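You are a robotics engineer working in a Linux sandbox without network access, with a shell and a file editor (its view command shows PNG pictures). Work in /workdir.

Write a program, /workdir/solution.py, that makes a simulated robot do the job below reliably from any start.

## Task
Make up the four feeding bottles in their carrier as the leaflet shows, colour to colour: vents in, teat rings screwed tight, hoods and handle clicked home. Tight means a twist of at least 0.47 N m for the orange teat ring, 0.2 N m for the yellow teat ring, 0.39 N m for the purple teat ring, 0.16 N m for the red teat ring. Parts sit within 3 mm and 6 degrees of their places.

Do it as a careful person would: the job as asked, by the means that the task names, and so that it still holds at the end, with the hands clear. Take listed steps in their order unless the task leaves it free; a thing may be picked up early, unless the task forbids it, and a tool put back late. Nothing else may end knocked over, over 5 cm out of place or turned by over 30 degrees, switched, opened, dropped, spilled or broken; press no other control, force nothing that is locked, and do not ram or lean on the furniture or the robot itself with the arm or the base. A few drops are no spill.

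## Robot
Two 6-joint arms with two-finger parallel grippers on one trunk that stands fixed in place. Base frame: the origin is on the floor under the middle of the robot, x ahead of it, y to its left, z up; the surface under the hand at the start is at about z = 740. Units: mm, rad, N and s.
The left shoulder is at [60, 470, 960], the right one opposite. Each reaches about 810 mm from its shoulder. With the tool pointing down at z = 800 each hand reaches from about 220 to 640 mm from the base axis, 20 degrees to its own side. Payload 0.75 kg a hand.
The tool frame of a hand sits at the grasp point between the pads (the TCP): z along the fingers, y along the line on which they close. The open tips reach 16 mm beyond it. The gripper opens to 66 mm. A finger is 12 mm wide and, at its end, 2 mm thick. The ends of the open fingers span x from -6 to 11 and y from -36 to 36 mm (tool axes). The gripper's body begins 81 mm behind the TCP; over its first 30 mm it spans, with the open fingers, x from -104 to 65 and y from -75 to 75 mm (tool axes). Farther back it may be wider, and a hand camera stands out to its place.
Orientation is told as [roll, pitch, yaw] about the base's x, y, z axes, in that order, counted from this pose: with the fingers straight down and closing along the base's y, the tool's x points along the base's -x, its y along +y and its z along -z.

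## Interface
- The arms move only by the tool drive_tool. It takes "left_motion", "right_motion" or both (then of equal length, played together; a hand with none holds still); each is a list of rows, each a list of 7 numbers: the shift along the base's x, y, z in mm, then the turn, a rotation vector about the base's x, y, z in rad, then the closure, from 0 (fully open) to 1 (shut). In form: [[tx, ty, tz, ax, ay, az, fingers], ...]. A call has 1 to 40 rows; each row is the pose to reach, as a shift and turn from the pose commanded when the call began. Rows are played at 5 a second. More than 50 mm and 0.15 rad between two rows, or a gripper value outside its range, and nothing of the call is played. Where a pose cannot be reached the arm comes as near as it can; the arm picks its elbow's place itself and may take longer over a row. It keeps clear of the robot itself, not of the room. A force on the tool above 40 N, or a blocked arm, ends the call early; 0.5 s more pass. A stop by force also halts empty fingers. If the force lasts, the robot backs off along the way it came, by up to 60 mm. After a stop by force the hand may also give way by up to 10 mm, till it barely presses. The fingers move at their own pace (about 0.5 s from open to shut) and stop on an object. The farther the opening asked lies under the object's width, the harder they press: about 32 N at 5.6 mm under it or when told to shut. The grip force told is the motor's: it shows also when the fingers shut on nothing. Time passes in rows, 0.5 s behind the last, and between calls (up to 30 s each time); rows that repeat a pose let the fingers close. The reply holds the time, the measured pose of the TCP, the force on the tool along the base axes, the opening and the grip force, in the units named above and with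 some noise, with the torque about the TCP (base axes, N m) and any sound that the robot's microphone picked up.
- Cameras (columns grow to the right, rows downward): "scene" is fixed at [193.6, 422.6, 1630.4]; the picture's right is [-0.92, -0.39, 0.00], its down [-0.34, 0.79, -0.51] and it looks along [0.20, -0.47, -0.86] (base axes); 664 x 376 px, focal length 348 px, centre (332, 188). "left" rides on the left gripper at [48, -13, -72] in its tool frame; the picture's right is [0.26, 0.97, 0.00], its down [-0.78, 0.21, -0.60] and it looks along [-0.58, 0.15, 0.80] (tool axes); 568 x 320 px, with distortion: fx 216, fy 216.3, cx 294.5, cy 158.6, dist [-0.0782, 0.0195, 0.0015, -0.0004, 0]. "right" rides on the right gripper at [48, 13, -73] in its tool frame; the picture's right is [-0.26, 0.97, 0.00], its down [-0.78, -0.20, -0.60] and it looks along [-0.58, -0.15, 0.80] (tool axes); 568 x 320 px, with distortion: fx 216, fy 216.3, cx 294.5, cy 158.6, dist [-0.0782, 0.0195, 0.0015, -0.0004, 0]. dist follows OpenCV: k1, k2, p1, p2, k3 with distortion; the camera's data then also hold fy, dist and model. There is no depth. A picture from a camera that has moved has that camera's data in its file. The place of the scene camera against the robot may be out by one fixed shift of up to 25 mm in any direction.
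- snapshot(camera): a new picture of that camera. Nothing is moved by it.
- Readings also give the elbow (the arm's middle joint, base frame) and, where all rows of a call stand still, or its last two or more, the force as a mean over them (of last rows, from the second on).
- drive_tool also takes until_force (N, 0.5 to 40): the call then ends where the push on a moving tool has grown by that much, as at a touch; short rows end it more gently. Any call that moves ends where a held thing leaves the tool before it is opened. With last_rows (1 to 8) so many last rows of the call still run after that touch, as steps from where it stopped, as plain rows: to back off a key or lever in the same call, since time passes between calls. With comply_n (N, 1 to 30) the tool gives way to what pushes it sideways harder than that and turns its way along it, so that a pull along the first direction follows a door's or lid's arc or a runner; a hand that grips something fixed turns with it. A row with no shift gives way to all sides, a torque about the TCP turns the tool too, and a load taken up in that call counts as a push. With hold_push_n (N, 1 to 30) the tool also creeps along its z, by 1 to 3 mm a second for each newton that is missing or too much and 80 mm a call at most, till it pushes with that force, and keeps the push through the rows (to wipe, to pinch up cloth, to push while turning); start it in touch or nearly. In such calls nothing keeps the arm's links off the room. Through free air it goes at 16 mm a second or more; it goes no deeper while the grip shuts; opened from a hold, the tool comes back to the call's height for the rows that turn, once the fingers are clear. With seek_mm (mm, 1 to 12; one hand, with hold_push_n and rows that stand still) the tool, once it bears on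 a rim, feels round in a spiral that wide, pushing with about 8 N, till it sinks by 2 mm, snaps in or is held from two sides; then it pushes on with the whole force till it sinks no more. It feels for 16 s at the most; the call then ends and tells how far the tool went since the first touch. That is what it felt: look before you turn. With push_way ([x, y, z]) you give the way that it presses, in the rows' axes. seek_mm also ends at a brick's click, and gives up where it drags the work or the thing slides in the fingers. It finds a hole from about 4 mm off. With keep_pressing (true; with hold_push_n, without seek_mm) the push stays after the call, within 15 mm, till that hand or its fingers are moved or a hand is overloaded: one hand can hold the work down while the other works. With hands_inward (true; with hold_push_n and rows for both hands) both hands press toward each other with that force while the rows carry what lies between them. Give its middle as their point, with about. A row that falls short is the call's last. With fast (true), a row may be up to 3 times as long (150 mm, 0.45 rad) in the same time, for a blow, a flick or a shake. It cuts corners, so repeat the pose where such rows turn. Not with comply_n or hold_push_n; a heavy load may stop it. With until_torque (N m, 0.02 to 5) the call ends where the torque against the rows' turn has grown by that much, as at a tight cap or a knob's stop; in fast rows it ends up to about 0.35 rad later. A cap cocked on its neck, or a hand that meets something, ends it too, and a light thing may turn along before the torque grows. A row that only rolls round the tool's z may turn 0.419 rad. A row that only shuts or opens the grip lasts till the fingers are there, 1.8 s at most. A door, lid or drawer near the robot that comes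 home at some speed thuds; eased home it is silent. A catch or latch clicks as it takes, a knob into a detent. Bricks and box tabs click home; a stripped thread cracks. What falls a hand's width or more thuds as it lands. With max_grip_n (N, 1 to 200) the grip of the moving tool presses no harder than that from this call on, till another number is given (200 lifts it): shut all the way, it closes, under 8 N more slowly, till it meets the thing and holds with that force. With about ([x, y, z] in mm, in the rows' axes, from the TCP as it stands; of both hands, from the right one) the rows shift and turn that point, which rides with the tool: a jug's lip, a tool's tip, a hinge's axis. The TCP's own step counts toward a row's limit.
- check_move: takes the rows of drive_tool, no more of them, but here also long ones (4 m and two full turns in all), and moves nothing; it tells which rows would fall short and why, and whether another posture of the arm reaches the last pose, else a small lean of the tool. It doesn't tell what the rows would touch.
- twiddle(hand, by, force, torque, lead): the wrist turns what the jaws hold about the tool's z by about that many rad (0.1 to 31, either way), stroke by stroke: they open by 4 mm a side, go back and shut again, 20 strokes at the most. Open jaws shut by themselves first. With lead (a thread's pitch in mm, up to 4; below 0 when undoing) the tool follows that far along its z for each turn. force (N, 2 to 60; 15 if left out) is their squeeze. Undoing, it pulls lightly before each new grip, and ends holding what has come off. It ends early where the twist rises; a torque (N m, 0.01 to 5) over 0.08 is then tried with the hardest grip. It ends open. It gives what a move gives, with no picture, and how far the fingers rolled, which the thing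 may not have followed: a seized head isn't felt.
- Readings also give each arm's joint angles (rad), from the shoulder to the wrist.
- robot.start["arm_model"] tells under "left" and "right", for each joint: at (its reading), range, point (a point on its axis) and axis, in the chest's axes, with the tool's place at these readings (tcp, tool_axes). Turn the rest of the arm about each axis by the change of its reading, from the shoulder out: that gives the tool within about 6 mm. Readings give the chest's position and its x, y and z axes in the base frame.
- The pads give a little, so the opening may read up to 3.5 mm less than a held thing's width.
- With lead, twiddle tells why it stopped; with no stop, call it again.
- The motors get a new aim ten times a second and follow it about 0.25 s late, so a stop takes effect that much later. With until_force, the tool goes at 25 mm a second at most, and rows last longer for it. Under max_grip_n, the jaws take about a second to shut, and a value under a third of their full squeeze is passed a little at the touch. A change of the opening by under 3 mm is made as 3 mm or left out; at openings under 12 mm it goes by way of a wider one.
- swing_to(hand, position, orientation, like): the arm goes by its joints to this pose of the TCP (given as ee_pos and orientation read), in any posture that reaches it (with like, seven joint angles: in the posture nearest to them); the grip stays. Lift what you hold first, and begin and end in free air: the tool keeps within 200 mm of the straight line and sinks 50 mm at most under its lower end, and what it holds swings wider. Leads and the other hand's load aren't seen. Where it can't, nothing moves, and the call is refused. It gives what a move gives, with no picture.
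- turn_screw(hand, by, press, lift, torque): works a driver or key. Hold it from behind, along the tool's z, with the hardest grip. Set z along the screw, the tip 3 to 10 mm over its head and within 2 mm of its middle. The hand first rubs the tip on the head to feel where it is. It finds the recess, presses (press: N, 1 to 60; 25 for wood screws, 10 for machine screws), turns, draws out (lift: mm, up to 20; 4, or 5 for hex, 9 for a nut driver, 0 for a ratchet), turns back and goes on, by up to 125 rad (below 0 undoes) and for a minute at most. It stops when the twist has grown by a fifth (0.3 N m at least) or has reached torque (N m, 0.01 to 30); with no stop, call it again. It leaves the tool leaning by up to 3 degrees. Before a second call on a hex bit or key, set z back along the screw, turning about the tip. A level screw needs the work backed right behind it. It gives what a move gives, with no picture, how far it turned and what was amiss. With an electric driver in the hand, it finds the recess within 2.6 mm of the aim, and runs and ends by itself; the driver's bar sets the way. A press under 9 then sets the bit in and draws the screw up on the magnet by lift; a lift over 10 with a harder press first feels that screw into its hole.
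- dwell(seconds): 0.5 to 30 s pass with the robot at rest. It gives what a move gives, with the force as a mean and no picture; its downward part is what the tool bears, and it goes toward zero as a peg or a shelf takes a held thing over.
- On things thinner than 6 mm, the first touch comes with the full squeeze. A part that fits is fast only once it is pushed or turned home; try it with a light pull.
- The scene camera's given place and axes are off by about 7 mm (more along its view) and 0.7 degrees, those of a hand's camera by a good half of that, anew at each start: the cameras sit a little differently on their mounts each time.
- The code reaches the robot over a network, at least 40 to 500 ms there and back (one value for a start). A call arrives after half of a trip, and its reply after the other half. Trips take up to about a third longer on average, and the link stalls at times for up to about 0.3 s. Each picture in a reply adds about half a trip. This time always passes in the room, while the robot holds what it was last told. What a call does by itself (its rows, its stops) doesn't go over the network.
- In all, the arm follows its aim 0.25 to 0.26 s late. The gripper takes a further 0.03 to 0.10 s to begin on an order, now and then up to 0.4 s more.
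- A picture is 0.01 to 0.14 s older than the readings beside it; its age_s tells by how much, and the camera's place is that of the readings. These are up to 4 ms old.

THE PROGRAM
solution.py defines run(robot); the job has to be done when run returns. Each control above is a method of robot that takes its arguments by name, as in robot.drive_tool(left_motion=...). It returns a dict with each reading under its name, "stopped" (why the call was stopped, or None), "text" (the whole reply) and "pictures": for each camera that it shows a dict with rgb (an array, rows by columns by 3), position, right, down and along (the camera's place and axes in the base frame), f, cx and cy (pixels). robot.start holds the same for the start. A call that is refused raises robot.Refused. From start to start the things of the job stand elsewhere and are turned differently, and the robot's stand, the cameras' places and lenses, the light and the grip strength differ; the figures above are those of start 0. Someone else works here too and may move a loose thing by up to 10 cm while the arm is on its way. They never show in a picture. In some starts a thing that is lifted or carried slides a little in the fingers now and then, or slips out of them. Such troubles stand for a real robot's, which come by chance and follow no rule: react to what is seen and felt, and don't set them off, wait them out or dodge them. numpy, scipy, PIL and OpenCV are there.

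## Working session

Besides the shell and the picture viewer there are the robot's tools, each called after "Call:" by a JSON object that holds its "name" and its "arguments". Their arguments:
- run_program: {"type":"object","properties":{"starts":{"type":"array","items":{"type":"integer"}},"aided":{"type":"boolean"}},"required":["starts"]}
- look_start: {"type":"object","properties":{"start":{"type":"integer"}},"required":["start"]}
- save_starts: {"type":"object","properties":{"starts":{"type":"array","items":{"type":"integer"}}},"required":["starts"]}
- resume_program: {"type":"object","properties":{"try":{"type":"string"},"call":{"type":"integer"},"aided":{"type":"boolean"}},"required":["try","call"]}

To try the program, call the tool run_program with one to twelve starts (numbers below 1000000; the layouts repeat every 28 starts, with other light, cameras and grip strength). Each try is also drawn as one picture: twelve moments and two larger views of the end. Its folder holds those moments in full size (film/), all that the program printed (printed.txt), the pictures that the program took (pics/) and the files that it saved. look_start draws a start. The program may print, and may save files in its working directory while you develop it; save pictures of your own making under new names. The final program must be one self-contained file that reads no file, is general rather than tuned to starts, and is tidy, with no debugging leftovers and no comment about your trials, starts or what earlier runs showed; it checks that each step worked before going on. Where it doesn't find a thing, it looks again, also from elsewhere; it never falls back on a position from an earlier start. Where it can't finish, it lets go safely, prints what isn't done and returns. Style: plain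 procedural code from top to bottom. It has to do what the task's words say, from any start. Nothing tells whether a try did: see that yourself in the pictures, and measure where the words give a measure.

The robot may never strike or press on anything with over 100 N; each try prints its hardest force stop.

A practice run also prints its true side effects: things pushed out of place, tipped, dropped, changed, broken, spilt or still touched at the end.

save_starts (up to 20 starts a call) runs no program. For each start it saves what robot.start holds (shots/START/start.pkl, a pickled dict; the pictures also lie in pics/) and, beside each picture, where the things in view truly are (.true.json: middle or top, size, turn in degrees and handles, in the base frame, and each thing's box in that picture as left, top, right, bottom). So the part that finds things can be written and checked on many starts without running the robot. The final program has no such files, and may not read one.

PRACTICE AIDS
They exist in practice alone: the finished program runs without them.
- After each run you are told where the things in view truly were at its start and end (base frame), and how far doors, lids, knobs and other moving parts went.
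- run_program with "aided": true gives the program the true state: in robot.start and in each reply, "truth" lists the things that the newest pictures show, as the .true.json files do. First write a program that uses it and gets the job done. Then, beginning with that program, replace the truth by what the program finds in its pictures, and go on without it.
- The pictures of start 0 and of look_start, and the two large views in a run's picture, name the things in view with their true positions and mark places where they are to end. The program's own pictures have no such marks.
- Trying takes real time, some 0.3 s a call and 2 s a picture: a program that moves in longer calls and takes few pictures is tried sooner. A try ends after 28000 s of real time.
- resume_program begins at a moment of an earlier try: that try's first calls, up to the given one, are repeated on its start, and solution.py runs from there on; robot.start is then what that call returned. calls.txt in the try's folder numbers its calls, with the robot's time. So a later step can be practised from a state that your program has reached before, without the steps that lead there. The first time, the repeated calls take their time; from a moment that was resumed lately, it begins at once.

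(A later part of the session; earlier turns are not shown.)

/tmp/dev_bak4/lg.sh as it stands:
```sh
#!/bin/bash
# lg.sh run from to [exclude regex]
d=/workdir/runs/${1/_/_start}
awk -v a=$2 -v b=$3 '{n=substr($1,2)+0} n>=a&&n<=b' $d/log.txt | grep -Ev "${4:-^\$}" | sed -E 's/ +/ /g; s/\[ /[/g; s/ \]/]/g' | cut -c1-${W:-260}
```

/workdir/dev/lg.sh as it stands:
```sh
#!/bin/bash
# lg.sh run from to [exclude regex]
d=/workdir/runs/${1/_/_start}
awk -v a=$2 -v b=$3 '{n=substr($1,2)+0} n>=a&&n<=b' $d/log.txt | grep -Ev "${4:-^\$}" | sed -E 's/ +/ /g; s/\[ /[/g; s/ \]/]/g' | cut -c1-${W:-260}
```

Call:
{"name": "run_program", "arguments": {"starts": [25,3,22,0,5,16], "aided": true}}

```text
start 25: the program ran to its end; ended at 1902 s after 1278 calls; force stops 0; side effects: feed hood yellow is still touched; picture: runs/026_start25/film.png
truly, at the start (base frame, mm): bottle carrier middle [428.0, -18.0, 758.0], turned -82.0 degrees; orange banded bottle middle [481.0, 211.0, 800.0], turned -97.0 degrees; vent tube middle [413.0, 363.0, 755.0], turned 44.0 degrees; yellow banded bottle middle [498.0, 342.0, 800.0], turned -97.0 degrees; vent tube middle [404.0, 318.0, 755.0], turned -90.0 degrees; purple banded bottle middle [473.0, 146.0, 800.0], turned -97.0 degrees; vent tube middle [337.0, 211.0, 755.0], turned 165.0 degrees; red banded bottle middle [489.0, 277.0, 800.0], turned -97.0 degrees; vent tube middle [368.0, 159.0, 781.0], turned 83.0 degrees; orange teat ring middle [345.0, -269.0, 772.0], turned 90.0 degrees; orange hood middle [428.0, -401.0, 768.0], turned 90.0 degrees; yellow teat ring middle [344.0, -401.0, 772.0], turned 90.0 degrees; yellow hood middle [428.0, -335.0, 768.0], turned 90.0 degrees; purple teat ring middle [345.0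, -203.0, 772.0], turned 90.0 degrees; purple hood middle [429.0, -269.0, 768.0], turned 90.0 degrees; red teat ring middle [344.0, -335.0, 772.0], turned 90.0 degrees
truly, at the end (base frame, mm): bottle carrier middle [430.0, -19.0, 758.0], turned -83.0 degrees; orange banded bottle middle [471.0, 32.0, 802.0], turned -141.0 degrees; vent tube middle [380.0, 20.0, 825.0], turned -14.0 degrees; yellow banded bottle middle [482.0, -57.0, 802.0], turned -102.0 degrees; vent tube middle [471.0, 33.0, 825.0], turned 12.0 degrees; purple banded bottle middle [380.0, 20.0, 802.0], turned -122.0 degrees; vent tube middle [393.0, -71.0, 825.0], turned -27.0 degrees; red banded bottle middle [392.0, -71.0, 802.0], turned -130.0 degrees; vent tube middle [482.0, -56.0, 825.0], turned 129.0 degrees; orange teat ring middle [471.0, 32.0, 874.0], turned 32.0 degrees; orange hood middle [471.0, 32.0, 884.0], turned -17.0 degrees; yellow teat ring middle [482.0, -57.0, 874.0], turned -32.0 degrees; yellow hood middle [426.0, -335.0, 794.0], turned 89.0 degrees; purple teat ring middle [380.0, 20.0, 874.0], turned 60.0 degrees; purple hood middle [429.0, -269.0, 768.0], turned 90.0 degrees; red teat ring middle [392.0, -71.0, 876.0], turned -61.0 degrees
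ABORT

start 3: the program ran to its end; ended at 299 s after 226 calls; force stops 0; side effects: none; picture: runs/026_start3/film.png
truly, at the start (base frame, mm): bottle carrier middle [412.0, 12.0, 758.0], turned 173.0 degrees; orange banded bottle middle [482.0, 253.0, 800.0], turned -91.0 degrees; vent tube middle [386.0, 426.0, 757.0], turned -169.0 degrees; yellow banded bottle middle [484.0, 385.0, 800.0], turned -91.0 degrees; vent tube middle [378.0, 322.0, 781.0], turned 89.0 degrees; purple banded bottle middle [480.0, 187.0, 800.0], turned -91.0 degrees; vent tube middle [379.0, 283.0, 755.0], turned -81.0 degrees; red banded bottle middle [483.0, 319.0, 800.0], turned -91.0 degrees; vent tube middle [375.0, 190.0, 781.0], turned 89.0 degrees; orange teat ring middle [397.0, -240.0, 772.0], turned 83.0 degrees; orange hood middle [465.0, -381.0, 768.0], turned 83.0 degrees; yellow teat ring middle [381.0, -371.0, 772.0], turned 83.0 degrees; yellow hood middle [473.0, -316.0, 768.0], turned 83.0 degrees; purple teat ring middle [405.0, -174.0, 772.0], turned 83.0 degrees; purple hood middle [481.0, -250.0, 768.0], turned 83.0 degrees; red teat ring middle [389.0, -305.0, 772.0], turned 83.0 degrees
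truly, at the end (base frame, mm): bottle carrier middle [412.0, 12.0, 758.0], turned 173.0 degrees; orange banded bottle middle [451.0, -40.0, 802.0], turned -103.0 degrees; vent tube middle [389.0, 426.0, 757.0], turned -170.0 degrees; yellow banded bottle middle [363.0, -28.0, 802.0], turned -138.0 degrees; vent tube middle [364.0, -29.0, 825.0], turned 37.0 degrees; purple banded bottle middle [464.0, 51.0, 802.0], turned -103.0 degrees; vent tube middle [464.0, 51.0, 825.0], turned 81.0 degrees; red banded bottle middle [374.0, 61.0, 802.0], turned -124.0 degrees; vent tube middle [451.0, -39.0, 825.0], turned 36.0 degrees; orange teat ring middle [397.0, -240.0, 772.0], turned 83.0 degrees; orange hood middle [465.0, -381.0, 768.0], turned 83.0 degrees; yellow teat ring middle [381.0, -371.0, 772.0], turned 83.0 degrees; yellow hood middle [473.0, -316.0, 768.0], turned 83.0 degrees; purple teat ring middle [405.0, -174.0, 772.0], turned 83.0 degrees; purple hood middle [481.0, -250.0, 768.0], turned 83.0 degrees; red teat ring middle [389.0, -305.0, 772.0], turned 83.0 degrees
Not done: the red bottle has no vent
Not done: the orange ring is not screwed tight
Not done: the yellow ring is not screwed tight
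Not done: the purple ring is not screwed tight
Not done: the red ring is not screwed tight
Not done: the purple hood is not clicked home
Not done: the red hood is not clicked home
Not done: the orange hood is not clicked home
Not done: the yellow hood is not clicked home
Not done: the handle is not clicked home
t 298 calls 226 cpu 62

start 22: the program ran to its end; ended at 1458 s after 1084 calls; force stops 0; side effects: feed handle is still touched; picture: runs/026_start22/film.png
truly, at the start (base frame, mm): bottle carrier middle [537.0, 122.0, 758.0], turned -89.0 degrees; orange banded bottle middle [505.0, 366.0, 800.0], turned -88.0 degrees; vent tube middle [396.0, 494.0, 781.0], turned 92.0 degrees; yellow banded bottle middle [501.0, 497.0, 800.0], turned -88.0 degrees; vent tube middle [464.0, 402.0, 755.0], turned -156.0 degrees; purple banded bottle middle [507.0, 300.0, 800.0], turned -88.0 degrees; vent tube middle [396.0, 376.0, 755.0], turned 90.0 degrees; red banded bottle middle [503.0, 432.0, 800.0], turned -88.0 degrees; vent tube middle [402.0, 296.0, 781.0], turned 92.0 degrees; orange teat ring middle [400.0, -100.0, 772.0], turned 81.0 degrees; orange hood middle [463.0, -244.0, 768.0], turned 81.0 degrees; yellow teat ring middle [380.0, -231.0, 772.0], turned 81.0 degrees; yellow hood middle [473.0, -178.0, 768.0], turned 81.0 degrees; purple teat ring middle [409.0, -35.0, 772.0], turned 81.0 degrees; purple hood middle [483.0, -113.0, 768.0], turned 81.0 degrees; red teat ring middle [390.0, -166.0, 772.0], turned 81.0 degrees
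truly, at the end (base frame, mm): bottle carrier middle [541.0, 120.0, 758.0], turned -89.0 degrees; orange banded bottle middle [587.0, 165.0, 802.0], turned -125.0 degrees; vent tube middle [586.0, 75.0, 825.0], turned 176.0 degrees; yellow banded bottle middle [586.0, 76.0, 802.0], turned -125.0 degrees; vent tube middle [496.0, 163.0, 825.0], turned 125.0 degrees; purple banded bottle middle [497.0, 163.0, 802.0], turned -87.0 degrees; vent tube middle [499.0, 74.0, 825.0], turned 27.0 degrees; red banded bottle middle [498.0, 75.0, 802.0], turned -129.0 degrees; vent tube middle [587.0, 166.0, 825.0], turned 118.0 degrees; orange teat ring middle [587.0, 165.0, 874.0], turned -154.0 degrees; orange hood middle [587.0, 165.0, 884.0], turned 137.0 degrees; yellow teat ring middle [586.0, 76.0, 874.0], turned 66.0 degrees; yellow hood middle [586.0, 76.0, 883.0], turned -167.0 degrees; purple teat ring middle [497.0, 163.0, 874.0], turned 82.0 degrees; purple hood middle [497.0, 163.0, 884.0], turned 114.0 degrees; red teat ring middle [498.0, 75.0, 874.0], turned 37.0 degrees
ABORT

start 0: the program ran to its end; ended at 1628 s after 1117 calls; force stops 0; side effects: none; picture: runs/026_start0/film.png
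truly, at the start (base frame, mm): bottle carrier middle [510.0, -38.0, 758.0], turned 93.0 degrees; orange banded bottle middle [488.0, 204.0, 800.0], turned -82.0 degrees; vent tube middle [339.0, 330.0, 759.0], turned 15.0 degrees; yellow banded bottle middle [470.0, 335.0, 800.0], turned -82.0 degrees; vent tube middle [420.0, 248.0, 755.0], turned -165.0 degrees; purple banded bottle middle [497.0, 139.0, 800.0], turned -82.0 degrees; vent tube middle [354.0, 238.0, 755.0], turned 27.0 degrees; red banded bottle middle [479.0, 270.0, 800.0], turned -82.0 degrees; vent tube middle [393.0, 125.0, 781.0], turned 98.0 degrees; orange teat ring middle [366.0, -306.0, 772.0], turned 105.0 degrees; orange hood middle [481.0, -411.0, 768.0], turned 105.0 degrees; yellow teat ring middle [400.0, -433.0, 772.0], turned 105.0 degrees; yellow hood middle [464.0, -348.0, 768.0], turned 105.0 degrees; purple teat ring middle [348.0, -242.0, 772.0], turned 105.0 degrees; purple hood middle [447.0, -284.0, 768.0], turned 105.0 degrees; red teat ring middle [383.0, -370.0, 772.0], turned 105.0 degrees
truly, at the end (base frame, mm): bottle carrier middle [517.0, -41.0, 758.0], turned 93.0 degrees; orange banded bottle middle [475.0, -88.0, 802.0], turned -149.0 degrees; vent tube middle [470.0, 3.0, 825.0], turned 11.0 degrees; yellow banded bottle middle [469.0, 3.0, 802.0], turned -127.0 degrees; vent tube middle [475.0, -87.0, 825.0], turned 124.0 degrees; purple banded bottle middle [566.0, -83.0, 802.0], turned -180.0 degrees; vent tube middle [565.0, -83.0, 825.0], turned 22.0 degrees; red banded bottle middle [561.0, 8.0, 802.0], turned -164.0 degrees; vent tube middle [561.0, 8.0, 825.0], turned 16.0 degrees; orange teat ring middle [475.0, -88.0, 874.0], turned 68.0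 degrees; orange hood middle [475.0, -88.0, 884.0], turned 171.0 degrees; yellow teat ring middle [469.0, 3.0, 874.0], turned 69.0 degrees; yellow hood middle [469.0, 3.0, 883.0], turned 65.0 degrees; purple teat ring middle [566.0, -83.0, 874.0], turned 4.0 degrees; purple hood middle [566.0, -83.0, 883.0], turned -164.0 degrees; red teat ring middle [561.0, 8.0, 874.0], turned 15.0 degrees
t 1627 calls 1117 cpu 159

start 5: the program ran to its end; ended at 1210 s after 907 calls; force stops 1, the hardest at 40 N; side effects: none; picture: runs/026_start5/film.png
truly, at the start (base frame, mm): bottle carrier middle [528.0, 64.0, 758.0], turned -89.0 degrees; orange banded bottle middle [527.0, 308.0, 800.0], turned -92.0 degrees; vent tube middle [382.0, 414.0, 757.0], turned -86.0 degrees; yellow banded bottle middle [538.0, 452.0, 800.0], turned -77.0 degrees; vent tube middle [425.0, 378.0, 781.0], turned 88.0 degrees; purple banded bottle middle [525.0, 242.0, 800.0], turned -92.0 degrees; vent tube middle [422.0, 312.0, 781.0], turned 88.0 degrees; red banded bottle middle [530.0, 374.0, 800.0], turned -92.0 degrees; vent tube middle [420.0, 246.0, 781.0], turned 88.0 degrees; orange teat ring middle [440.0, -200.0, 772.0], turned 79.0 degrees; orange hood middle [498.0, -345.0, 768.0], turned 79.0 degrees; yellow teat ring middle [415.0, -330.0, 772.0], turned 79.0 degrees; yellow hood middle [510.0, -280.0, 768.0], turned 79.0 degrees; purple teat ring middle [452.0, -135.0, 772.0], turned 79.0 degrees; purple hood middle [522.0, -216.0, 768.0], turned 79.0 degrees; red teat ring middle [428.0, -265.0, 772.0], turned 79.0 degrees
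truly, at the end (base frame, mm): bottle carrier middle [529.0, 60.0, 758.0], turned -89.0 degrees; orange banded bottle middle [574.0, 105.0, 802.0], turned -112.0 degrees; vent tube middle [484.0, 104.0, 825.0], turned 20.0 degrees; yellow banded bottle middle [575.0, 17.0, 802.0], turned -167.0 degrees; purple banded bottle middle [484.0, 103.0, 802.0], turned -114.0 degrees; vent tube middle [486.0, 14.0, 825.0], turned -53.0 degrees; red banded bottle middle [486.0, 15.0, 802.0], turned -111.0 degrees; vent tube middle [574.0, 106.0, 825.0], turned 58.0 degrees; orange teat ring middle [574.0, 105.0, 874.0], turned 19.0 degrees; orange hood middle [574.0, 105.0, 884.0], turned 127.0 degrees; yellow teat ring middle [575.0, 17.0, 874.0], turned 65.0 degrees; yellow hood middle [575.0, 17.0, 883.0], turned 142.0 degrees; purple teat ring middle [484.0, 103.0, 874.0], turned 61.0 degrees; purple hood middle [484.0, 103.0, 883.0], turned 64.0 degrees; red teat ring middle [486.0, 15.0, 874.0], turned 107.0 degrees; red hood middle [486.0, 15.0, 883.0], turned -175.0 degrees
t 1210 calls 907 cpu 127

start 16: the program ran to its end; ended at 436 s after 289 calls; force stops 0; side effects: none; picture: runs/026_start16/film.png
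truly, at the start (base frame, mm): bottle carrier middle [440.0, -38.0, 758.0], turned 107.0 degrees; orange banded bottle middle [441.0, 203.0, 800.0], turned -96.0 degrees; vent tube middle [387.0, 326.0, 755.0], turned -174.0 degrees; yellow banded bottle middle [454.0, 335.0, 800.0], turned -96.0 degrees; vent tube middle [369.0, 397.0, 757.0], turned -139.0 degrees; purple banded bottle middle [434.0, 138.0, 800.0], turned -96.0 degrees; vent tube middle [336.0, 250.0, 755.0], turned -148.0 degrees; red banded bottle middle [448.0, 269.0, 800.0], turned -96.0 degrees; vent tube middle [330.0, 148.0, 781.0], turned 84.0 degrees; orange teat ring middle [349.0, -309.0, 772.0], turned 102.0 degrees; orange hood middle [458.0, -421.0, 768.0], turned 102.0 degrees; yellow teat ring middle [376.0, -438.0, 772.0], turned 102.0 degrees; yellow hood middle [445.0, -356.0, 768.0], turned 102.0 degrees; purple teat ring middle [336.0, -244.0, 772.0], turned 102.0 degrees; purple hood middle [431.0, -292.0, 768.0], turned 102.0 degrees; red teat ring middle [363.0, -373.0, 772.0], turned 102.0 degrees
truly, at the end (base frame, mm): bottle carrier middle [443.0, -41.0, 758.0], turned 106.0 degrees; orange banded bottle middle [412.0, -97.0, 802.0], turned -146.0 degrees; vent tube middle [413.0, -97.0, 825.0], turned 9.0 degrees; yellow banded bottle middle [387.0, -10.0, 802.0], turned -134.0 degrees; vent tube middle [369.0, 397.0, 757.0], turned -139.0 degrees; purple banded bottle middle [500.0, -73.0, 802.0], turned -174.0 degrees; vent tube middle [473.0, 13.0, 825.0], turned 80.0 degrees; red banded bottle middle [474.0, 13.0, 802.0], turned -119.0 degrees; vent tube middle [500.0, -73.0, 825.0], turned 57.0 degrees; orange teat ring middle [349.0, -309.0, 772.0],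 turned 102.0 degrees; orange hood middle [458.0, -421.0, 768.0], turned 102.0 degrees; yellow teat ring middle [376.0, -438.0, 772.0], turned 102.0 degrees; yellow hood middle [445.0, -356.0, 768.0], turned 102.0 degrees; purple teat ring middle [336.0, -244.0, 772.0], turned 102.0 degrees; purple hood middle [431.0, -292.0, 768.0], turned 102.0 degrees; red teat ring middle [363.0, -373.0, 772.0], turned 102.0 degrees
Not done: the yellow bottle has no vent
Not done: the purple ring is not screwed tight
Not done: the orange ring is not screwed tight
Not done: the red ring is not screwed tight
Not done: the yellow ring is not screwed tight
Not done: the red hood is not clicked home
Not done: the purple hood is not clicked home
Not done: the yellow hood is not clicked home
Not done: the orange hood is not clicked home
Not done: the handle is not clicked home
t 436 calls 289 cpu 72
```

```bash
awk 'NR%6==0' /tmp/mon.txt; cd /workdir; for s in 25 3 22 0 5 16; do echo == $s; grep -E "FAILED|!! [^s]|REFUSED" runs/026_start$s/log.txt | grep -v "heard: snap$\|torque grew\|viewpoint" | sed -E 's/ +/ /g' | cut -c1-170 | head -40; done
```

```text
01:57:18 788 0.56 13
02:03:18 655 0.56 10
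02:09:18 628 0.19 9
02:15:18 647 0.09 9
02:21:18 659 0.32 9
02:27:19 662 0.25 9
02:33:19 509 0.49 6
02:39:19 431 0.08 3
02:45:19 362 0.05 2
== 25
[31 50] pick FAILED
[277 392] place FAILED
[307 432] place FAILED
[329 463] place FAILED
[354 497] place FAILED
[384 536] place FAILED
[384 536] fit_vent FAILED
[439 610] place FAILED
[464 644] place FAILED
[492 681] place FAILED
[516 714] place FAILED
[541 749] place FAILED
[541 749] fit_vent FAILED
[599 828] place FAILED
[634 872] place FAILED
[664 912] place FAILED
[694 952] place FAILED
[718 985] place FAILED
[718 985] fit_vent FAILED
[719 988] !! drive heard: thud, thud stopped in row 5 (left hand): the held thing left the tool; the commanded pose is now the measured one
[719 988] travel FAILED left [0.3 0.7 1.4 0.4 1.1 0. ]
[719 988] approach FAILED left [0.3 0.7 1.4 0.4 1.1 0. ] arr
[719 988] place FAILED
[806 1122] start_thread FAILED
[815 1133] start_thread FAILED
[947 1354] start_thread FAILED
[1009 1453] tighten FAILED
[1234 1830] pick FAILED
[1278 1901] place FAILED
[1278 1901] place FAILED
[1278 1901] place FAILED
[1278 1901] place FAILED
[1278 1901] place FAILED
[1278 1901] click_hood FAILED
[1278 1901] place FAILED
[1278 1901] place FAILED
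[1278 1901] place FAILED
[1278 1901] place FAILED
[1278 1901] place FAILED
[1278 1901] click_hood FAILED
== 3
[222 268] pick FAILED
[224 272] fit_vent FAILED
[224 272] fit_vent FAILED
[224 272] fit_vent FAILED
[224 272] fit_vent FAILED
== 22
[273 330] place FAILED
[990 1354] place FAILED
[1009 1374] place FAILED
[1028 1395] place FAILED
[1047 1416] place FAILED
[1065 1436] place FAILED
[1084 1458] place FAILED
[1084 1458] place FAILED
[1084 1458] place FAILED
[1084 1458] click_handle FAILED
[1084 1458] place FAILED
[1084 1458] place FAILED
[1084 1458] place FAILED
[1084 1458] place FAILED
[1084 1458] place FAILED
[1084 1458] place FAILED
[1084 1458] place FAILED
[1084 1458] place FAILED
[1084 1458] click_handle FAILED
[1084 1458] place FAILED
[1084 1458] place FAILED
[1084 1458] place FAILED
[1084 1458] place FAILED
[1084 1458] place FAILED
[1084 1458] place FAILED
[1084 1458] place FAILED
[1084 1458] place FAILED
[1084 1458] click_handle FAILED
[1084 1458] place FAILED
[1084 1458] place FAILED
[1084 1458] place FAILED
[1084 1458] place FAILED
[1084 1458] place FAILED
[1084 1458] place FAILED
[1084 1458] place FAILED
[1084 1458] place FAILED
[1084 1458] click_handle FAILED
== 0
[275 374] place FAILED
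[305 411] place FAILED
[335 448] place FAILED
[365 486] place FAILED
[395 523] place FAILED
[395 523] fit_vent FAILED
[912 1330] confirm FAILED
[1049 1532] place FAILED
== 5
[722 985] !! drive stopped in row 5 (left hand): the force on the tool passed its limit at 40 N (the readings are from after the stop); the commanded pose is now the meas
== 16
[285 402] fit_vent FAILED
[285 402] fit_vent FAILED
[285 402] fit_vent FAILED
[285 402] fit_vent FAILED
```

```bash
cd /workdir; W=200 dev/lg.sh 026_25 1 32 'settle' | tail -12; echo; W=200 dev/lg.sh 026_25 245 310 'zzz'
```

```text
[20 33] look l 0.2s ok10 
[22 36] look l 0.3s ok12 
[24 39] look l 0.2s ok12 
[24 39] put_down left
[24 39] put_down right
[24 39] seat_bottle yellow bottle
[24 39] grip h106 tilt 40 flip 0
[24 39] pick left yellow bottle 9 15
[26 44] look l 0.1s ok3 
[30 48] look l 0.3s ok2 yB!0
[31 50] pick FAILED
[31 50] search fn [502.3 338.9 744.2]

[245 351] look l 0.2s ok3 V*7(3,-6,3|-5)
[249 355] look r 0.5s ok11 V*0(3,-6,4|-5)
[250 355] look l 0.3s ok4 V*8(3,-6,4|-4)
[254 362] lower 61 [-0.5 -0.5 1.] [0.4 -0.4 2.2] True
[255 364] lower 9 [1.2 -2.4 5.7] [-2.6 3.1 4.] False
[257 366] look r 0.4s ok11 V*0(3,-6,3|-4)
[258 366] look l 0.2s ok4 V*8(4,-7,3|-3)
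[261 371] settle [-1.1 0.3 -6.3] -> [-0.4 -0.8 0.9 -0.4 -0.6 -0.2] 3
[262 371] look r 0.3s ok11 V*0(4,-7,5|-3)
[263 371] look l 0.2s ok4 V*8(3,-6,3|-3)
[266 376] settle [-0.3 -1.6 1.5] -> [-1.3 -0.5 -0.1 0.3 -0.2 -0.4] 3
[267 378] lower 61 [-1.5 0.7 -0.4] [0.9 -0.5 1.7] True
[268 380] lower 9 [1.1 -2.6 5.9] [-2. 1.7 4.9] False
[270 382] look r 0.2s ok11 V*0(4,-7,4|-3)
[271 382] look l 0.2s ok4 V*8(4,-7,4|-2)
[274 387] settle [-1.8 -1.4 -5.1] -> [-1.1 -0.4 0.6 -0.3 -0.6 -0.5] 3
[275 388] lower 61 [0.6 1.5 -1.] [0.9 -1. 1.9] True
[276 390] lower 9 [2.9 -1.2 5.7] [-2.5 3.1 5.] False
[277 392] place FAILED
[277 392] place left purple bottle [0. 0. 41.5]
[279 395] look r 0.3s ok11 V*0(4,-7,5|-2)
[280 395] look l 0.3s ok4 V*8(3,-6,4|-1)
[283 400] settle [2. 0. -4.7] -> [0.3 0.9 -1.6 0.1 -0.2 -0.2] 3
[284 401] lower 61 [0.6 0.6 -0.] [0.2 -1.2 2.7] True
[285 403] lower 9 [1.6 -2.1 5.6] [-3.1 2.7 3.9] False
[287 406] look r 0.4s ok11 V*0(4,-6,5|-1)
[288 406] look l 0.2s ok4 V*8(4,-6,4|-1)
[291 410] settle [-0.8 0.1 -4.8] -> [-1.1 -1.1 1.2 -0.1 -0.4 -0.8] 3
[292 412] lower 61 [0.3 -0.3 0.4] [0.5 -0.1 3.] True
[293 414] lower 9 [2.3 -1.6 5.7] [-2.5 2.6 3.8] False
[295 416] look r 0.3s ok11 V*0(3,-7,4|0)
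[296 416] look l 0.2s ok4 V*8(4,-7,4|0)
[299 421] settle [2.6 2.6 -4.8] -> [-0.5 -0.8 1.1 -0.2 -0.4 -0.6] 3
[300 421] look r 0.4s ok11 V*0(3,-7,5|0)
[301 421] look l 0.2s ok5 V*8(4,-6,4|0)
[305 428] lower 61 [0.7 -0.2 1.] [0.1 -1. 2.] True
[306 430] lower 9 [2.4 -0.9 5.8] [-2.1 2.3 4.1] False
[307 432] place FAILED
[307 432] place left purple bottle [0. 0. 41.5]
[309 434] look r 0.3s ok11 V*0(4,-6,4|0)
[310 434] look l 0.2s ok4 V*8(4,-7,3|0)
```

```bash
cd /workdir; W=200 dev/lg.sh 026_0 250 306 'settle' | head -60
```

```text
[252 343] look r 0.3s ok9 V*0(8,-3,3|-2)
[253 343] look l 0.2s ok3 V*7(8,-3,4|-1)
[257 349] lower 61 [-0.7 0.6 1.3] [1. 0.1 2.2] True
[258 351] lower 9 [0.5 -2. 5.9] [-1.6 3.3 4.] False
[260 353] look r 0.3s ok9 V*0(8,-3,3|-2)
[261 353] look l 0.2s ok3 V*7(9,-2,5|-1) V9(2,0,-1|0)
[265 359] lower 61 [0.1 0.6 -1.7] [-0.4 -1.2 2.3] True
[266 362] lower 9 [2.5 -0.9 5.8] [-3.1 4.3 4.8] False
[268 364] look r 0.2s ok9 V*0(8,-3,3|-3)
[269 364] look l 0.2s ok3 V*7(7,-2,4|-2) V9(3,0,-1|0)
[273 370] lower 61 [0.5 -0.2 -1.5] [0.5 -0.8 1.6] True
[274 372] lower 9 [0.1 -0.8 6.5] [1.1 0.2 7.2] False
[275 374] place FAILED
[275 374] place left yellow bottle [0. 0. 41.5]
[277 376] look r 0.3s ok9 V*0(8,-2,4|-3) V8(2,0,-1|0)
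[278 376] look l 0.2s ok3 V*8(7,-2,4|-3) V9(3,1,-1|0)
[282 382] lower 61 [0.2 -0.6 0.6] [1.2 -0.8 1.7] True
[283 384] lower 9 [1.2 -2.4 6.1] [-1.9 4.8 5.] False
[285 386] look r 0.3s ok9 V*0(8,-2,4|-3) V8(2,0,-1|0)
[286 386] look l 0.2s ok3 V*7(8,-2,5|-3) V9(3,1,-1|0)
[290 391] look r 0.4s ok9 V*0(8,-3,4|-3) V8(2,1,-1|0)
[291 391] look l 0.2s ok3 V*7(7,-3,4|-3) V9(3,1,-1|0)
[295 397] lower 61 [0.5 0.6 -2.4] [1. -1.1 2.5] True
[296 399] lower 9 [1.9 -1.5 5.8] [-1.9 3.7 5.4] False
[298 401] look r 0.3s ok9 V*0(8,-2,4|-3) V8(2,1,-1|0)
[299 401] look l 0.2s ok3 V*7(7,-2,5|-3) V9(3,1,-1|0)
[303 407] lower 61 [-0.4 0.2 -3.1] [0. -0.8 1.8] True
[304 409] lower 9 [0.8 -3.5 6.4] [-3. 3.8 5.3] False
[305 411] place FAILED
[305 411] place left yellow bottle [0. 0. 41.5]
```

```bash
cd /workdir; ls dev; wc -l dev/p*.py; cat dev/mk.sh; cat dev/lg.sh
```

```text
cal_006_start25.pkl
cal_006_start26.pkl
cal_006_start3.pkl
cal_b006_start25.pkl
cal_b006_start26.pkl
cal_b006_start3.pkl
dbg.py
dry.py
dryall.sh
dv.py
ed.py
eng.py
fit0.py
kin.py
lg.sh
lk.py
mk.sh
mon.sh
mont.py
p1_base.py
p2_things.py
p3_vision.py
p4_find.py
p5_plan.py
p6_motion.py
p7_survey.py
p8_carry.py
p9_ring.py
p9_z.py
t1.py
t10.py
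t10_0.pkl
t10_1.pkl
t11.py
t12.py
t13.py
t14.py
t15.py
t16.py
t17.py
t18.py
t19.py
t2.py
t20.py
t21.py
t22.py
t23.py
t24.py
t25.py
t26.py
t27.py
t28.py
t29.py
t3.pkl
t3.py
t30.py
t31.py
t32.py
t33.py
t34.py
t35.py
t36.py
t4.py
t5.py
t6.py
t7.py
t8.py
t9.pkl
t9.py
tail.py
vox.npy
x1.py
x10.py
x11.py
x12.py
x13.py
x14.py
x2.py
x20.py
x3.py
x4.py
x5.py
x6.py
x7.py
x8.py
x9.py
xlib.py
  209 dev/p1_base.py
  165 dev/p2_things.py
  396 dev/p3_vision.py
  152 dev/p4_find.py
  235 dev/p5_plan.py
  195 dev/p6_motion.py
   79 dev/p7_survey.py
  314 dev/p8_carry.py
  199 dev/p9_ring.py
  112 dev/p9_z.py
 2056 total
#!/bin/bash
# mk.sh [extra files]: builds solution.py
cd /workdir; cat dev/p[0-9]_*.py "$@" > solution.py; python3 -m py_compile solution.py
#!/bin/bash
# lg.sh run from to [exclude regex]
d=/workdir/runs/${1/_/_start}
awk -v a=$2 -v b=$3 '{n=substr($1,2)+0} n>=a&&n<=b' $d/log.txt | grep -Ev "${4:-^\$}" | sed -E 's/ +/ /g; s/\[ /[/g; s/ \]/]/g' | cut -c1-${W:-260}
```

```bash
cd /workdir/dev; cat p1_base.py p2_things.py
```

```text
"""Make up four feeding bottles in their carrier: bottles, vents, teat rings, hoods, handle.

The hand cameras fit the known shapes of the parts; one filter holds the poses of all parts together with the
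errors of both arms. Lengths are in mm; in six-vectors (shift, turn) the turn is in hundredths of a radian.
"""
import os
os.environ["OPENBLAS_NUM_THREADS"] = "1"
from itertools import product
import cv2
import numpy as np
from scipy.ndimage import map_coordinates
from scipy.sparse.csgraph import dijkstra
from scipy.spatial.transform import Rotation

HANDS = ('left', 'right')
OTHER = {'left': 'right', 'right': 'left'}
JOINTS = [0, 1, 3, 4, 5, 6]
CRAD = 0.01
TABLE, TRAY = 740.0, 744.0
OPEN = 66.0
UP = np.array([0.0, 0.0, 1.0])
DOWN_TOOL = np.diag([-1.0, 1.0, -1.0])

S = {}


# ---------------------------------------------------------------- poses

def rot(v):
    return cv2.Rodrigues(np.array(v, float))[0]


def rotvec(R):
    return Rotation.from_matrix(R).as_rotvec()


def plane_turn(a, i, j):
    R = np.zeros(np.shape(a) + (3, 3))
    R[..., i, i] = R[..., j, j] = np.cos(a)
    R[..., j, i] = np.sin(a)
    R[..., i, j] = -R[..., j, i]
    R[..., 3 - i - j, 3 - i - j] = 1
    return R


def rot_y(a):
    return plane_turn(a, 2, 0)


def rot_z(a):
    return plane_turn(a, 0, 1)


def frame(p=(0, 0, 0), R=np.eye(3)):
    T = np.zeros(np.broadcast_shapes(np.shape(p)[:-1], R.shape[:-2]) + (4, 4))
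    T[..., :3, :3], T[..., :3, 3], T[..., 3, 3] = R, p, 1
    return T


def inverse(T):
    return frame(-T[:3, 3] @ T[:3, :3], T[:3, :3].T)


def apply(T, X):
    return np.asarray(X, float) @ T[:3, :3].T + T[:3, 3]


def nudged(T, d):
    return frame(T[:3, 3] + d[:3], rot(d[3:] * CRAD) @ T[:3, :3])


def shifted(T, d):
    return frame(T[..., :3, 3] + d, T[..., :3, :3])


def twist(A, B):
    """The shift and turn that lead from pose A to pose B."""
    return np.r_[B[:3, 3] - A[:3, 3], rotvec(B[:3, :3] @ A[:3, :3].T) / CRAD]


def lever(r):
    """Carries a twist over to a point that lies r away."""
    M = np.eye(6)
    M[:3, 3:] = CRAD * np.array([[0, r[2], -r[1]], [-r[2], 0, r[0]], [r[1], -r[0], 0]])
    return M


def norm(v):
    return float(np.linalg.norm(v))


def unit(v):
    return np.asarray(v, float) / (norm(v) + 1e-12)


def heading(a):
    return np.array([np.cos(a), np.sin(a), 0.0])


def wrap(a):
    return (a + np.pi) % (2 * np.pi) - np.pi


def angle(a, b):
    return float(np.arccos(np.clip(unit(a) @ unit(b), -1, 1)))


def swing(a, b):
    """The smallest rotation that turns direction a into b."""
    axis = np.cross(a, b)
    return rot(unit(axis if norm(axis) > 1e-9 else np.cross(a, [0.6, 0.8, 0])) * angle(a, b))


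def ramp(x, a, b):
    return np.clip((x - a) / (b - a), 0, 1)


# ---------------------------------------------------------------- arms

# Errors of an arm: joint zeros, its foot, the camera's mount, and what is left over near the present posture.
ARM_SIGMA = np.array([2, 2, 3, 6, 4, 6, 5, 5, 5, 1, 1, 0.5, 3.5, 3, 4.5, 0.4, 0.4, 0.4, 0.6, 0.6, 0.6, 0.25, 0.25, 0.25])
ARM_STATE = {'left': slice(0, 24), 'right': slice(24, 48)}


def read_pose(reply, hand):
    return frame(reply[hand + '_ee_pos'], Rotation.from_euler('xyz', reply[hand + '_orientation']).as_matrix() @ DOWN_TOOL)


def picture_pose(picture):
    u, _, vt = np.linalg.svd(np.array([picture['right'], picture['down'], picture['along']], float).T)
    return frame(picture['position'], u @ vt)


def make_arm(start, hand):
    model = start['arm_model'][hand]
    point, at = np.array(model['point']), model['at']
    upper = point[3] - point[1]
    return dict(shoulder=point[1] + start['chest position'], sign=np.sign(model['axis'][0][2]),
                upper=norm(upper), fore=norm(point[5] - point[3]), tool=norm(model['tcp'] - point[5]),
                bend=angle(upper, UP) * np.sign(np.cross(UP, upper) @ model['axis'][1]) - at[1],
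                limits=np.array(model['range'])[JOINTS], error=np.zeros(24), looked=None, closure=0.0, lag=np.zeros(6), mounted=0)


def links(hand, q):
    """The elbow, the wrist and the tool's axes at joint angles q."""
    arm = S[hand]
    q = np.moveaxis(q, -1, 0)
    turn = rot_z(arm['sign'] * q[0])
    forearm = turn @ rot_y(q[1] + q[2])
    elbow = arm['shoulder'] + arm['upper'] * (turn @ rot_y(q[1] + arm['bend']))[..., 2]
    R = forearm @ rot_z(arm['sign'] * q[3]) @ rot_y(q[4]) @ rot_z(arm['sign'] * q[5])
    return elbow, elbow + arm['fore'] * forearm[..., 2], R


def forward(hand, q):
    """The tool's pose that the robot reads at joint angles q."""
    _, wrist, R = links(hand, q)
    return frame(wrist + S[hand]['tool'] * R[..., 2], R)


def backward(hand, T, side):
    """The joint angles for a pose as it is read, the wrist bent to the side that this sign tells; stretched if too far."""
    arm = S[hand]
    x, y, z = np.moveaxis(T[..., :3, 3] - arm['tool'] * T[..., :3, 2] - arm['shoulder'], -1, 0)
    u, f = arm['upper'], arm['fore']
    azimuth = np.arctan2(y, x)
    elbow = np.arccos(np.clip((x * x + y * y + z * z - u * u - f * f) / (2 * u * f), -1, 1))
    a = np.arctan2(np.hypot(x, y), z) - np.arctan2(f * np.sin(elbow), u + f * np.cos(elbow))
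    M = rot_y(-a - elbow) @ rot_z(-azimuth) @ T[..., :3, :3]
    side = np.copysign(1, side)
    return np.stack([arm['sign'] * azimuth, a - arm['bend'], elbow + arm['bend'],
                     arm['sign'] * np.arctan2(side * M[..., 1, 2], side * M[..., 0, 2]),
                     side * np.arccos(np.clip(M[..., 2, 2], -1, 1)),
                     arm['sign'] * np.arctan2(side * M[..., 2, 1], -side * M[..., 2, 0])], -1)


def foot_error(hand, error):
    shoulder = frame(S[hand]['shoulder'])
    return nudged(shoulder, error[6:12]) @ inverse(shoulder)


def true_tool(hand, q, error=None):
    error = S[hand]['error'] if error is None else error
    return foot_error(hand, error) @ forward(hand, q + error[:6] * CRAD) @ nudged(np.eye(4), error[18:])


def true_camera(hand, q, error=None):
    error = S[hand]['error'] if error is None else error
    return true_tool(hand, q, error) @ nudged(S[hand]['mount'], error[12:18])


def joints_for(hand, T, side):
    """The joint readings at which the tool truly has pose T."""
    error = S[hand]['error']
    plain = inverse(foot_error(hand, error)) @ T @ inverse(nudged(np.eye(4), error[18:]))
    return backward(hand, plain, side) - error[:6] * CRAD


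def tool(hand):
    return true_tool(hand, S[hand]['q'])


def take_readings(reply):
    S['reply'] = reply
    for hand in HANDS:
        S[hand]['q'] = backward(hand, read_pose(reply, hand), reply[hand + '_joint angles'][JOINTS[4]])
        S[hand]['opening'] = reply[hand + '_opening']
    return reply


# ---------------------------------------------------------------- the things

COLOURS = ('red', 'orange', 'yellow', 'purple')
SHADES = COLOURS + ('blue', 'white', 'green', 'clear')
SOCKETS = {'yellow': (45, 45), 'orange': (-45, 45), 'purple': (-45, -45), 'red': (45, -45)}
ROW = (-99, -33, 33, 99)
ROWS = {'bottle': 50.5, 'ring': -62.0, 'hood': 22.0}
PEGS = {'left': [(-55, y) for y in ROW], 'right': [(82, 0)]}


def piece(profile, shades, sharp=None, place=None):
    """A body of revolution: (radius, height) corners, a shade for each side, and the corners that give clean edges."""
    profile = np.array(profile, float)
    shades = [shades] * (len(profile) - 1) if isinstance(shades, str) else shades
    return dict(profile=profile, shades=np.array([SHADES.index(s) for s in shades]),
                sharp=range(len(profile)) if sharp is None else sharp, place=np.eye(4) if place is None else place)


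def shape(kind, colour):
    if kind == 'socket':
        return [piece([(29.5, 5), (29.7, 30), (31.4, 36), (27.3, 36), (25.8, 30), (25.6, 5)], colour, [2, 3])]
    if kind == 'carrier':
        sockets = [dict(shape('socket', c)[0], place=frame((*xy, 0))) for c, xy in SOCKETS.items()]
        return sockets + [piece([(10, 4), (10, 36), (5.5, 36), (5.5, 10)], 'white', [])]
    if kind == 'bottle':
        return [piece([(0, 0), (24.8, 0), (24.8, 60.5), (24.8, 82.4), (18, 97), (18, 112), (0, 112)],
                      ['clear', 'clear', colour, 'clear', 'clear', 'clear'], [2, 3])]
    if kind == 'vent':
        return [piece([(0, 0), (5, 0), (5, 57), (14, 65), (14, 71.5), (17.9, 71.5), (17.9, 74.5), (0, 74.5)], 'blue')]
    if kind == 'ring':
        return [piece([(0, 0), (23.3, 0), (23.6, 13), (20.8, 13), (20.8, 19), (17.5, 22.1), (15, 22.1)], colour, [1, 2, 4, 5]),
                piece([(16, 20), (15, 32), (7, 41), (7, 54), (0, 57)], 'clear', [])]
    if kind == 'hood':
        return [piece([(0, 0), (22.6, 0), (22.4, 20), (20.2, 35), (17, 43.5), (9.5, 47.4), (0, 47.9)], colour)]
    if kind == 'tray':
        return [piece([(8.5, 0), (8.5, 36), (0, 36)], 'green', [], frame((*xy, 0))) for xy in PEGS[colour]]
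    return [piece([(0, -36), (6, -36), (8, -33), (8, 33), (6, 36), (0, 36)], 'blue', place=frame((0, 0, 187), rot_y(np.pi / 2))),
            piece([(0, 0), (5, 0), (5, 36), (10, 36), (10, 41), (7, 46), (7, 181)], 'white', [5, 6])]


def cylinder(r, a, b):
    """A row of: middle, axis, radius, half length, rounding."""
    a, b = (np.array(p if np.ndim(p) else (0, 0, p), float) for p in (a, b))
    return np.r_[(a + b) / 2, unit(b - a), r, norm(b - a) / 2, 0]


def bulk(kind, colour):
    """The room that a thing takes up."""
    if kind == 'carrier':
        parts = [(31.5, (*xy, 0), (*xy, 36)) for xy in SOCKETS.values()] + [(10, 0, 36), (105, 0, 5)]
    elif kind == 'tray':
        corners = [(108, 138, 6), (-108, 138, 6), (-108, -138, 6), (108, -138, 6)]
        parts = [(9, (*xy, 0), (*xy, 36)) for xy in PEGS[colour]] + [(4, corners[k - 1], corners[k]) for k in range(4)]
    else:
        parts = {'bottle': [(25, 0, 85), (22.5, 85, 92), (19.5, 92, 112)], 'vent': [(5, 0, 60), (14, 60, 71), (18, 71, 74.5)],
                 'ring': [(23.8, 0, 14), (21, 14, 22), (16, 22, 36), (8, 36, 57)], 'hood': [(23, 0, 30), (21, 30, 42), (16, 42, 48)],
                 'handle': [(7.5, 0, 181), (10, 36, 42), (8.5, (-36, 0, 187), (36, 0, 187))]}[kind]
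    return np.array([cylinder(*part) for part in parts])


def standing(xy, yaw=0.0):
    """How unsure the pose of a thing that stands on something is."""
    return np.array([xy, xy, 0.3, 0.3, 0.3, yaw])


def add_thing(kind, colour, pose, sigma):
    n = len(S['P'])
    free = [k for k in range(48, n + 1, 6) if all(t['state'].start != k for t in S['things'])][0]
    S['P'] = np.pad(S['P'], (0, 6 * (free == n)))
    thing = dict(kind=kind, colour=colour, state=slice(free, free + 6), pieces=shape(kind, colour), bulk=bulk(kind, colour),
                 name=colour + ' ' + kind if colour else kind, support=0.0, shown=False, lost=False, home=False, misses=0)
    S['things'].append(thing)
    put(thing, None, pose, sigma)
    return thing


def drop_thing(thing):
    S['things'] = [t for t in S['things'] if t is not thing]


def things(kind, colour=None):
    return [t for t in S['things'] if t['kind'] == kind and colour in (None, t['colour'])]


def the(kind, colour=None):
    return next(iter(things(kind, colour)), None)


def among(thing, some):
    return any(thing is t for t in some)


def riders(on):
    return [t for t in S['things'] if t['on'] is on or (on in HANDS and t['on'] == on)]


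def family(thing):
    return [thing] + [t for rider in riders(thing) for t in family(rider)]


def held_by(hand):
    return next(iter(riders(hand)), None)


def base_pose(on):
    return np.eye(4) if on is None else tool(on) if on in HANDS else where(on)


def where(thing):
    return base_pose(thing['on']) @ thing['pose']


def floor_under(X):
    """The height of the table or the tray under points."""
    on_tray = [(np.abs(apply(inverse(where(tray)), X)[..., :2]) < (112, 142)).all(-1) for tray in things('tray')]
    return np.where(np.any(on_tray, 0), TRAY, TABLE) if on_tray else TRAY


def put(thing, on, pose, sigma):
    """From now on the thing is at this pose and rides on a hand, on another thing or on nothing."""
    thing['on'], thing['pose'] = on, inverse(base_pose(on)) @ pose
    S['P'][thing['state'], :] = 0
    S['P'][:, thing['state']] = 0
    loosen(thing, sigma)


def loosen(thing, sigma):
    """Adds doubt about a thing's pose; sigma is told along the axes of what it rides on."""
    S['P'][thing['state'], thing['state']] += np.diag(np.square(sigma))


def arm_jacobian(pose_of, hand, q):
    error = S[hand]['error']
    T = pose_of(hand, q, error)
    J = np.zeros((6, len(S['P'])))
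    for k, step in enumerate(np.eye(24) * 1e-3):
        D = pose_of(hand, q, error + step)
        W = D[:3, :3] @ T[:3, :3].T
        J[:, ARM_STATE[hand].start + k] = np.r_[D[:3, 3] - T[:3, 3], np.array([W[2, 1], W[0, 2], W[1, 0]]) / CRAD] / 1e-3
    return J


def thing_jacobian(thing):
    on = thing['on']
    base = base_pose(on)
    if on is None:
        J = np.zeros((6, len(S['P'])))
    else:
        J = arm_jacobian(true_tool, on, S[on]['q']) if on in HANDS else thing_jacobian(on)
        J = lever(base[:3, :3] @ thing['pose'][:3, 3]) @ J
    J[:, thing['state']] = np.kron(np.eye(2), base[:3, :3])
    return J


def save_state():
    return {h: S[h]['error'].copy() for h in HANDS}, [t['pose'] for t in S['things']]


def set_state(saved, change):
    for hand in HANDS:
        S[hand]['error'] = saved[0][hand] + change[ARM_STATE[hand]]
    for thing, pose in zip(S['things'], saved[1]):
        thing['pose'] = nudged(pose, change[thing['state']])
```

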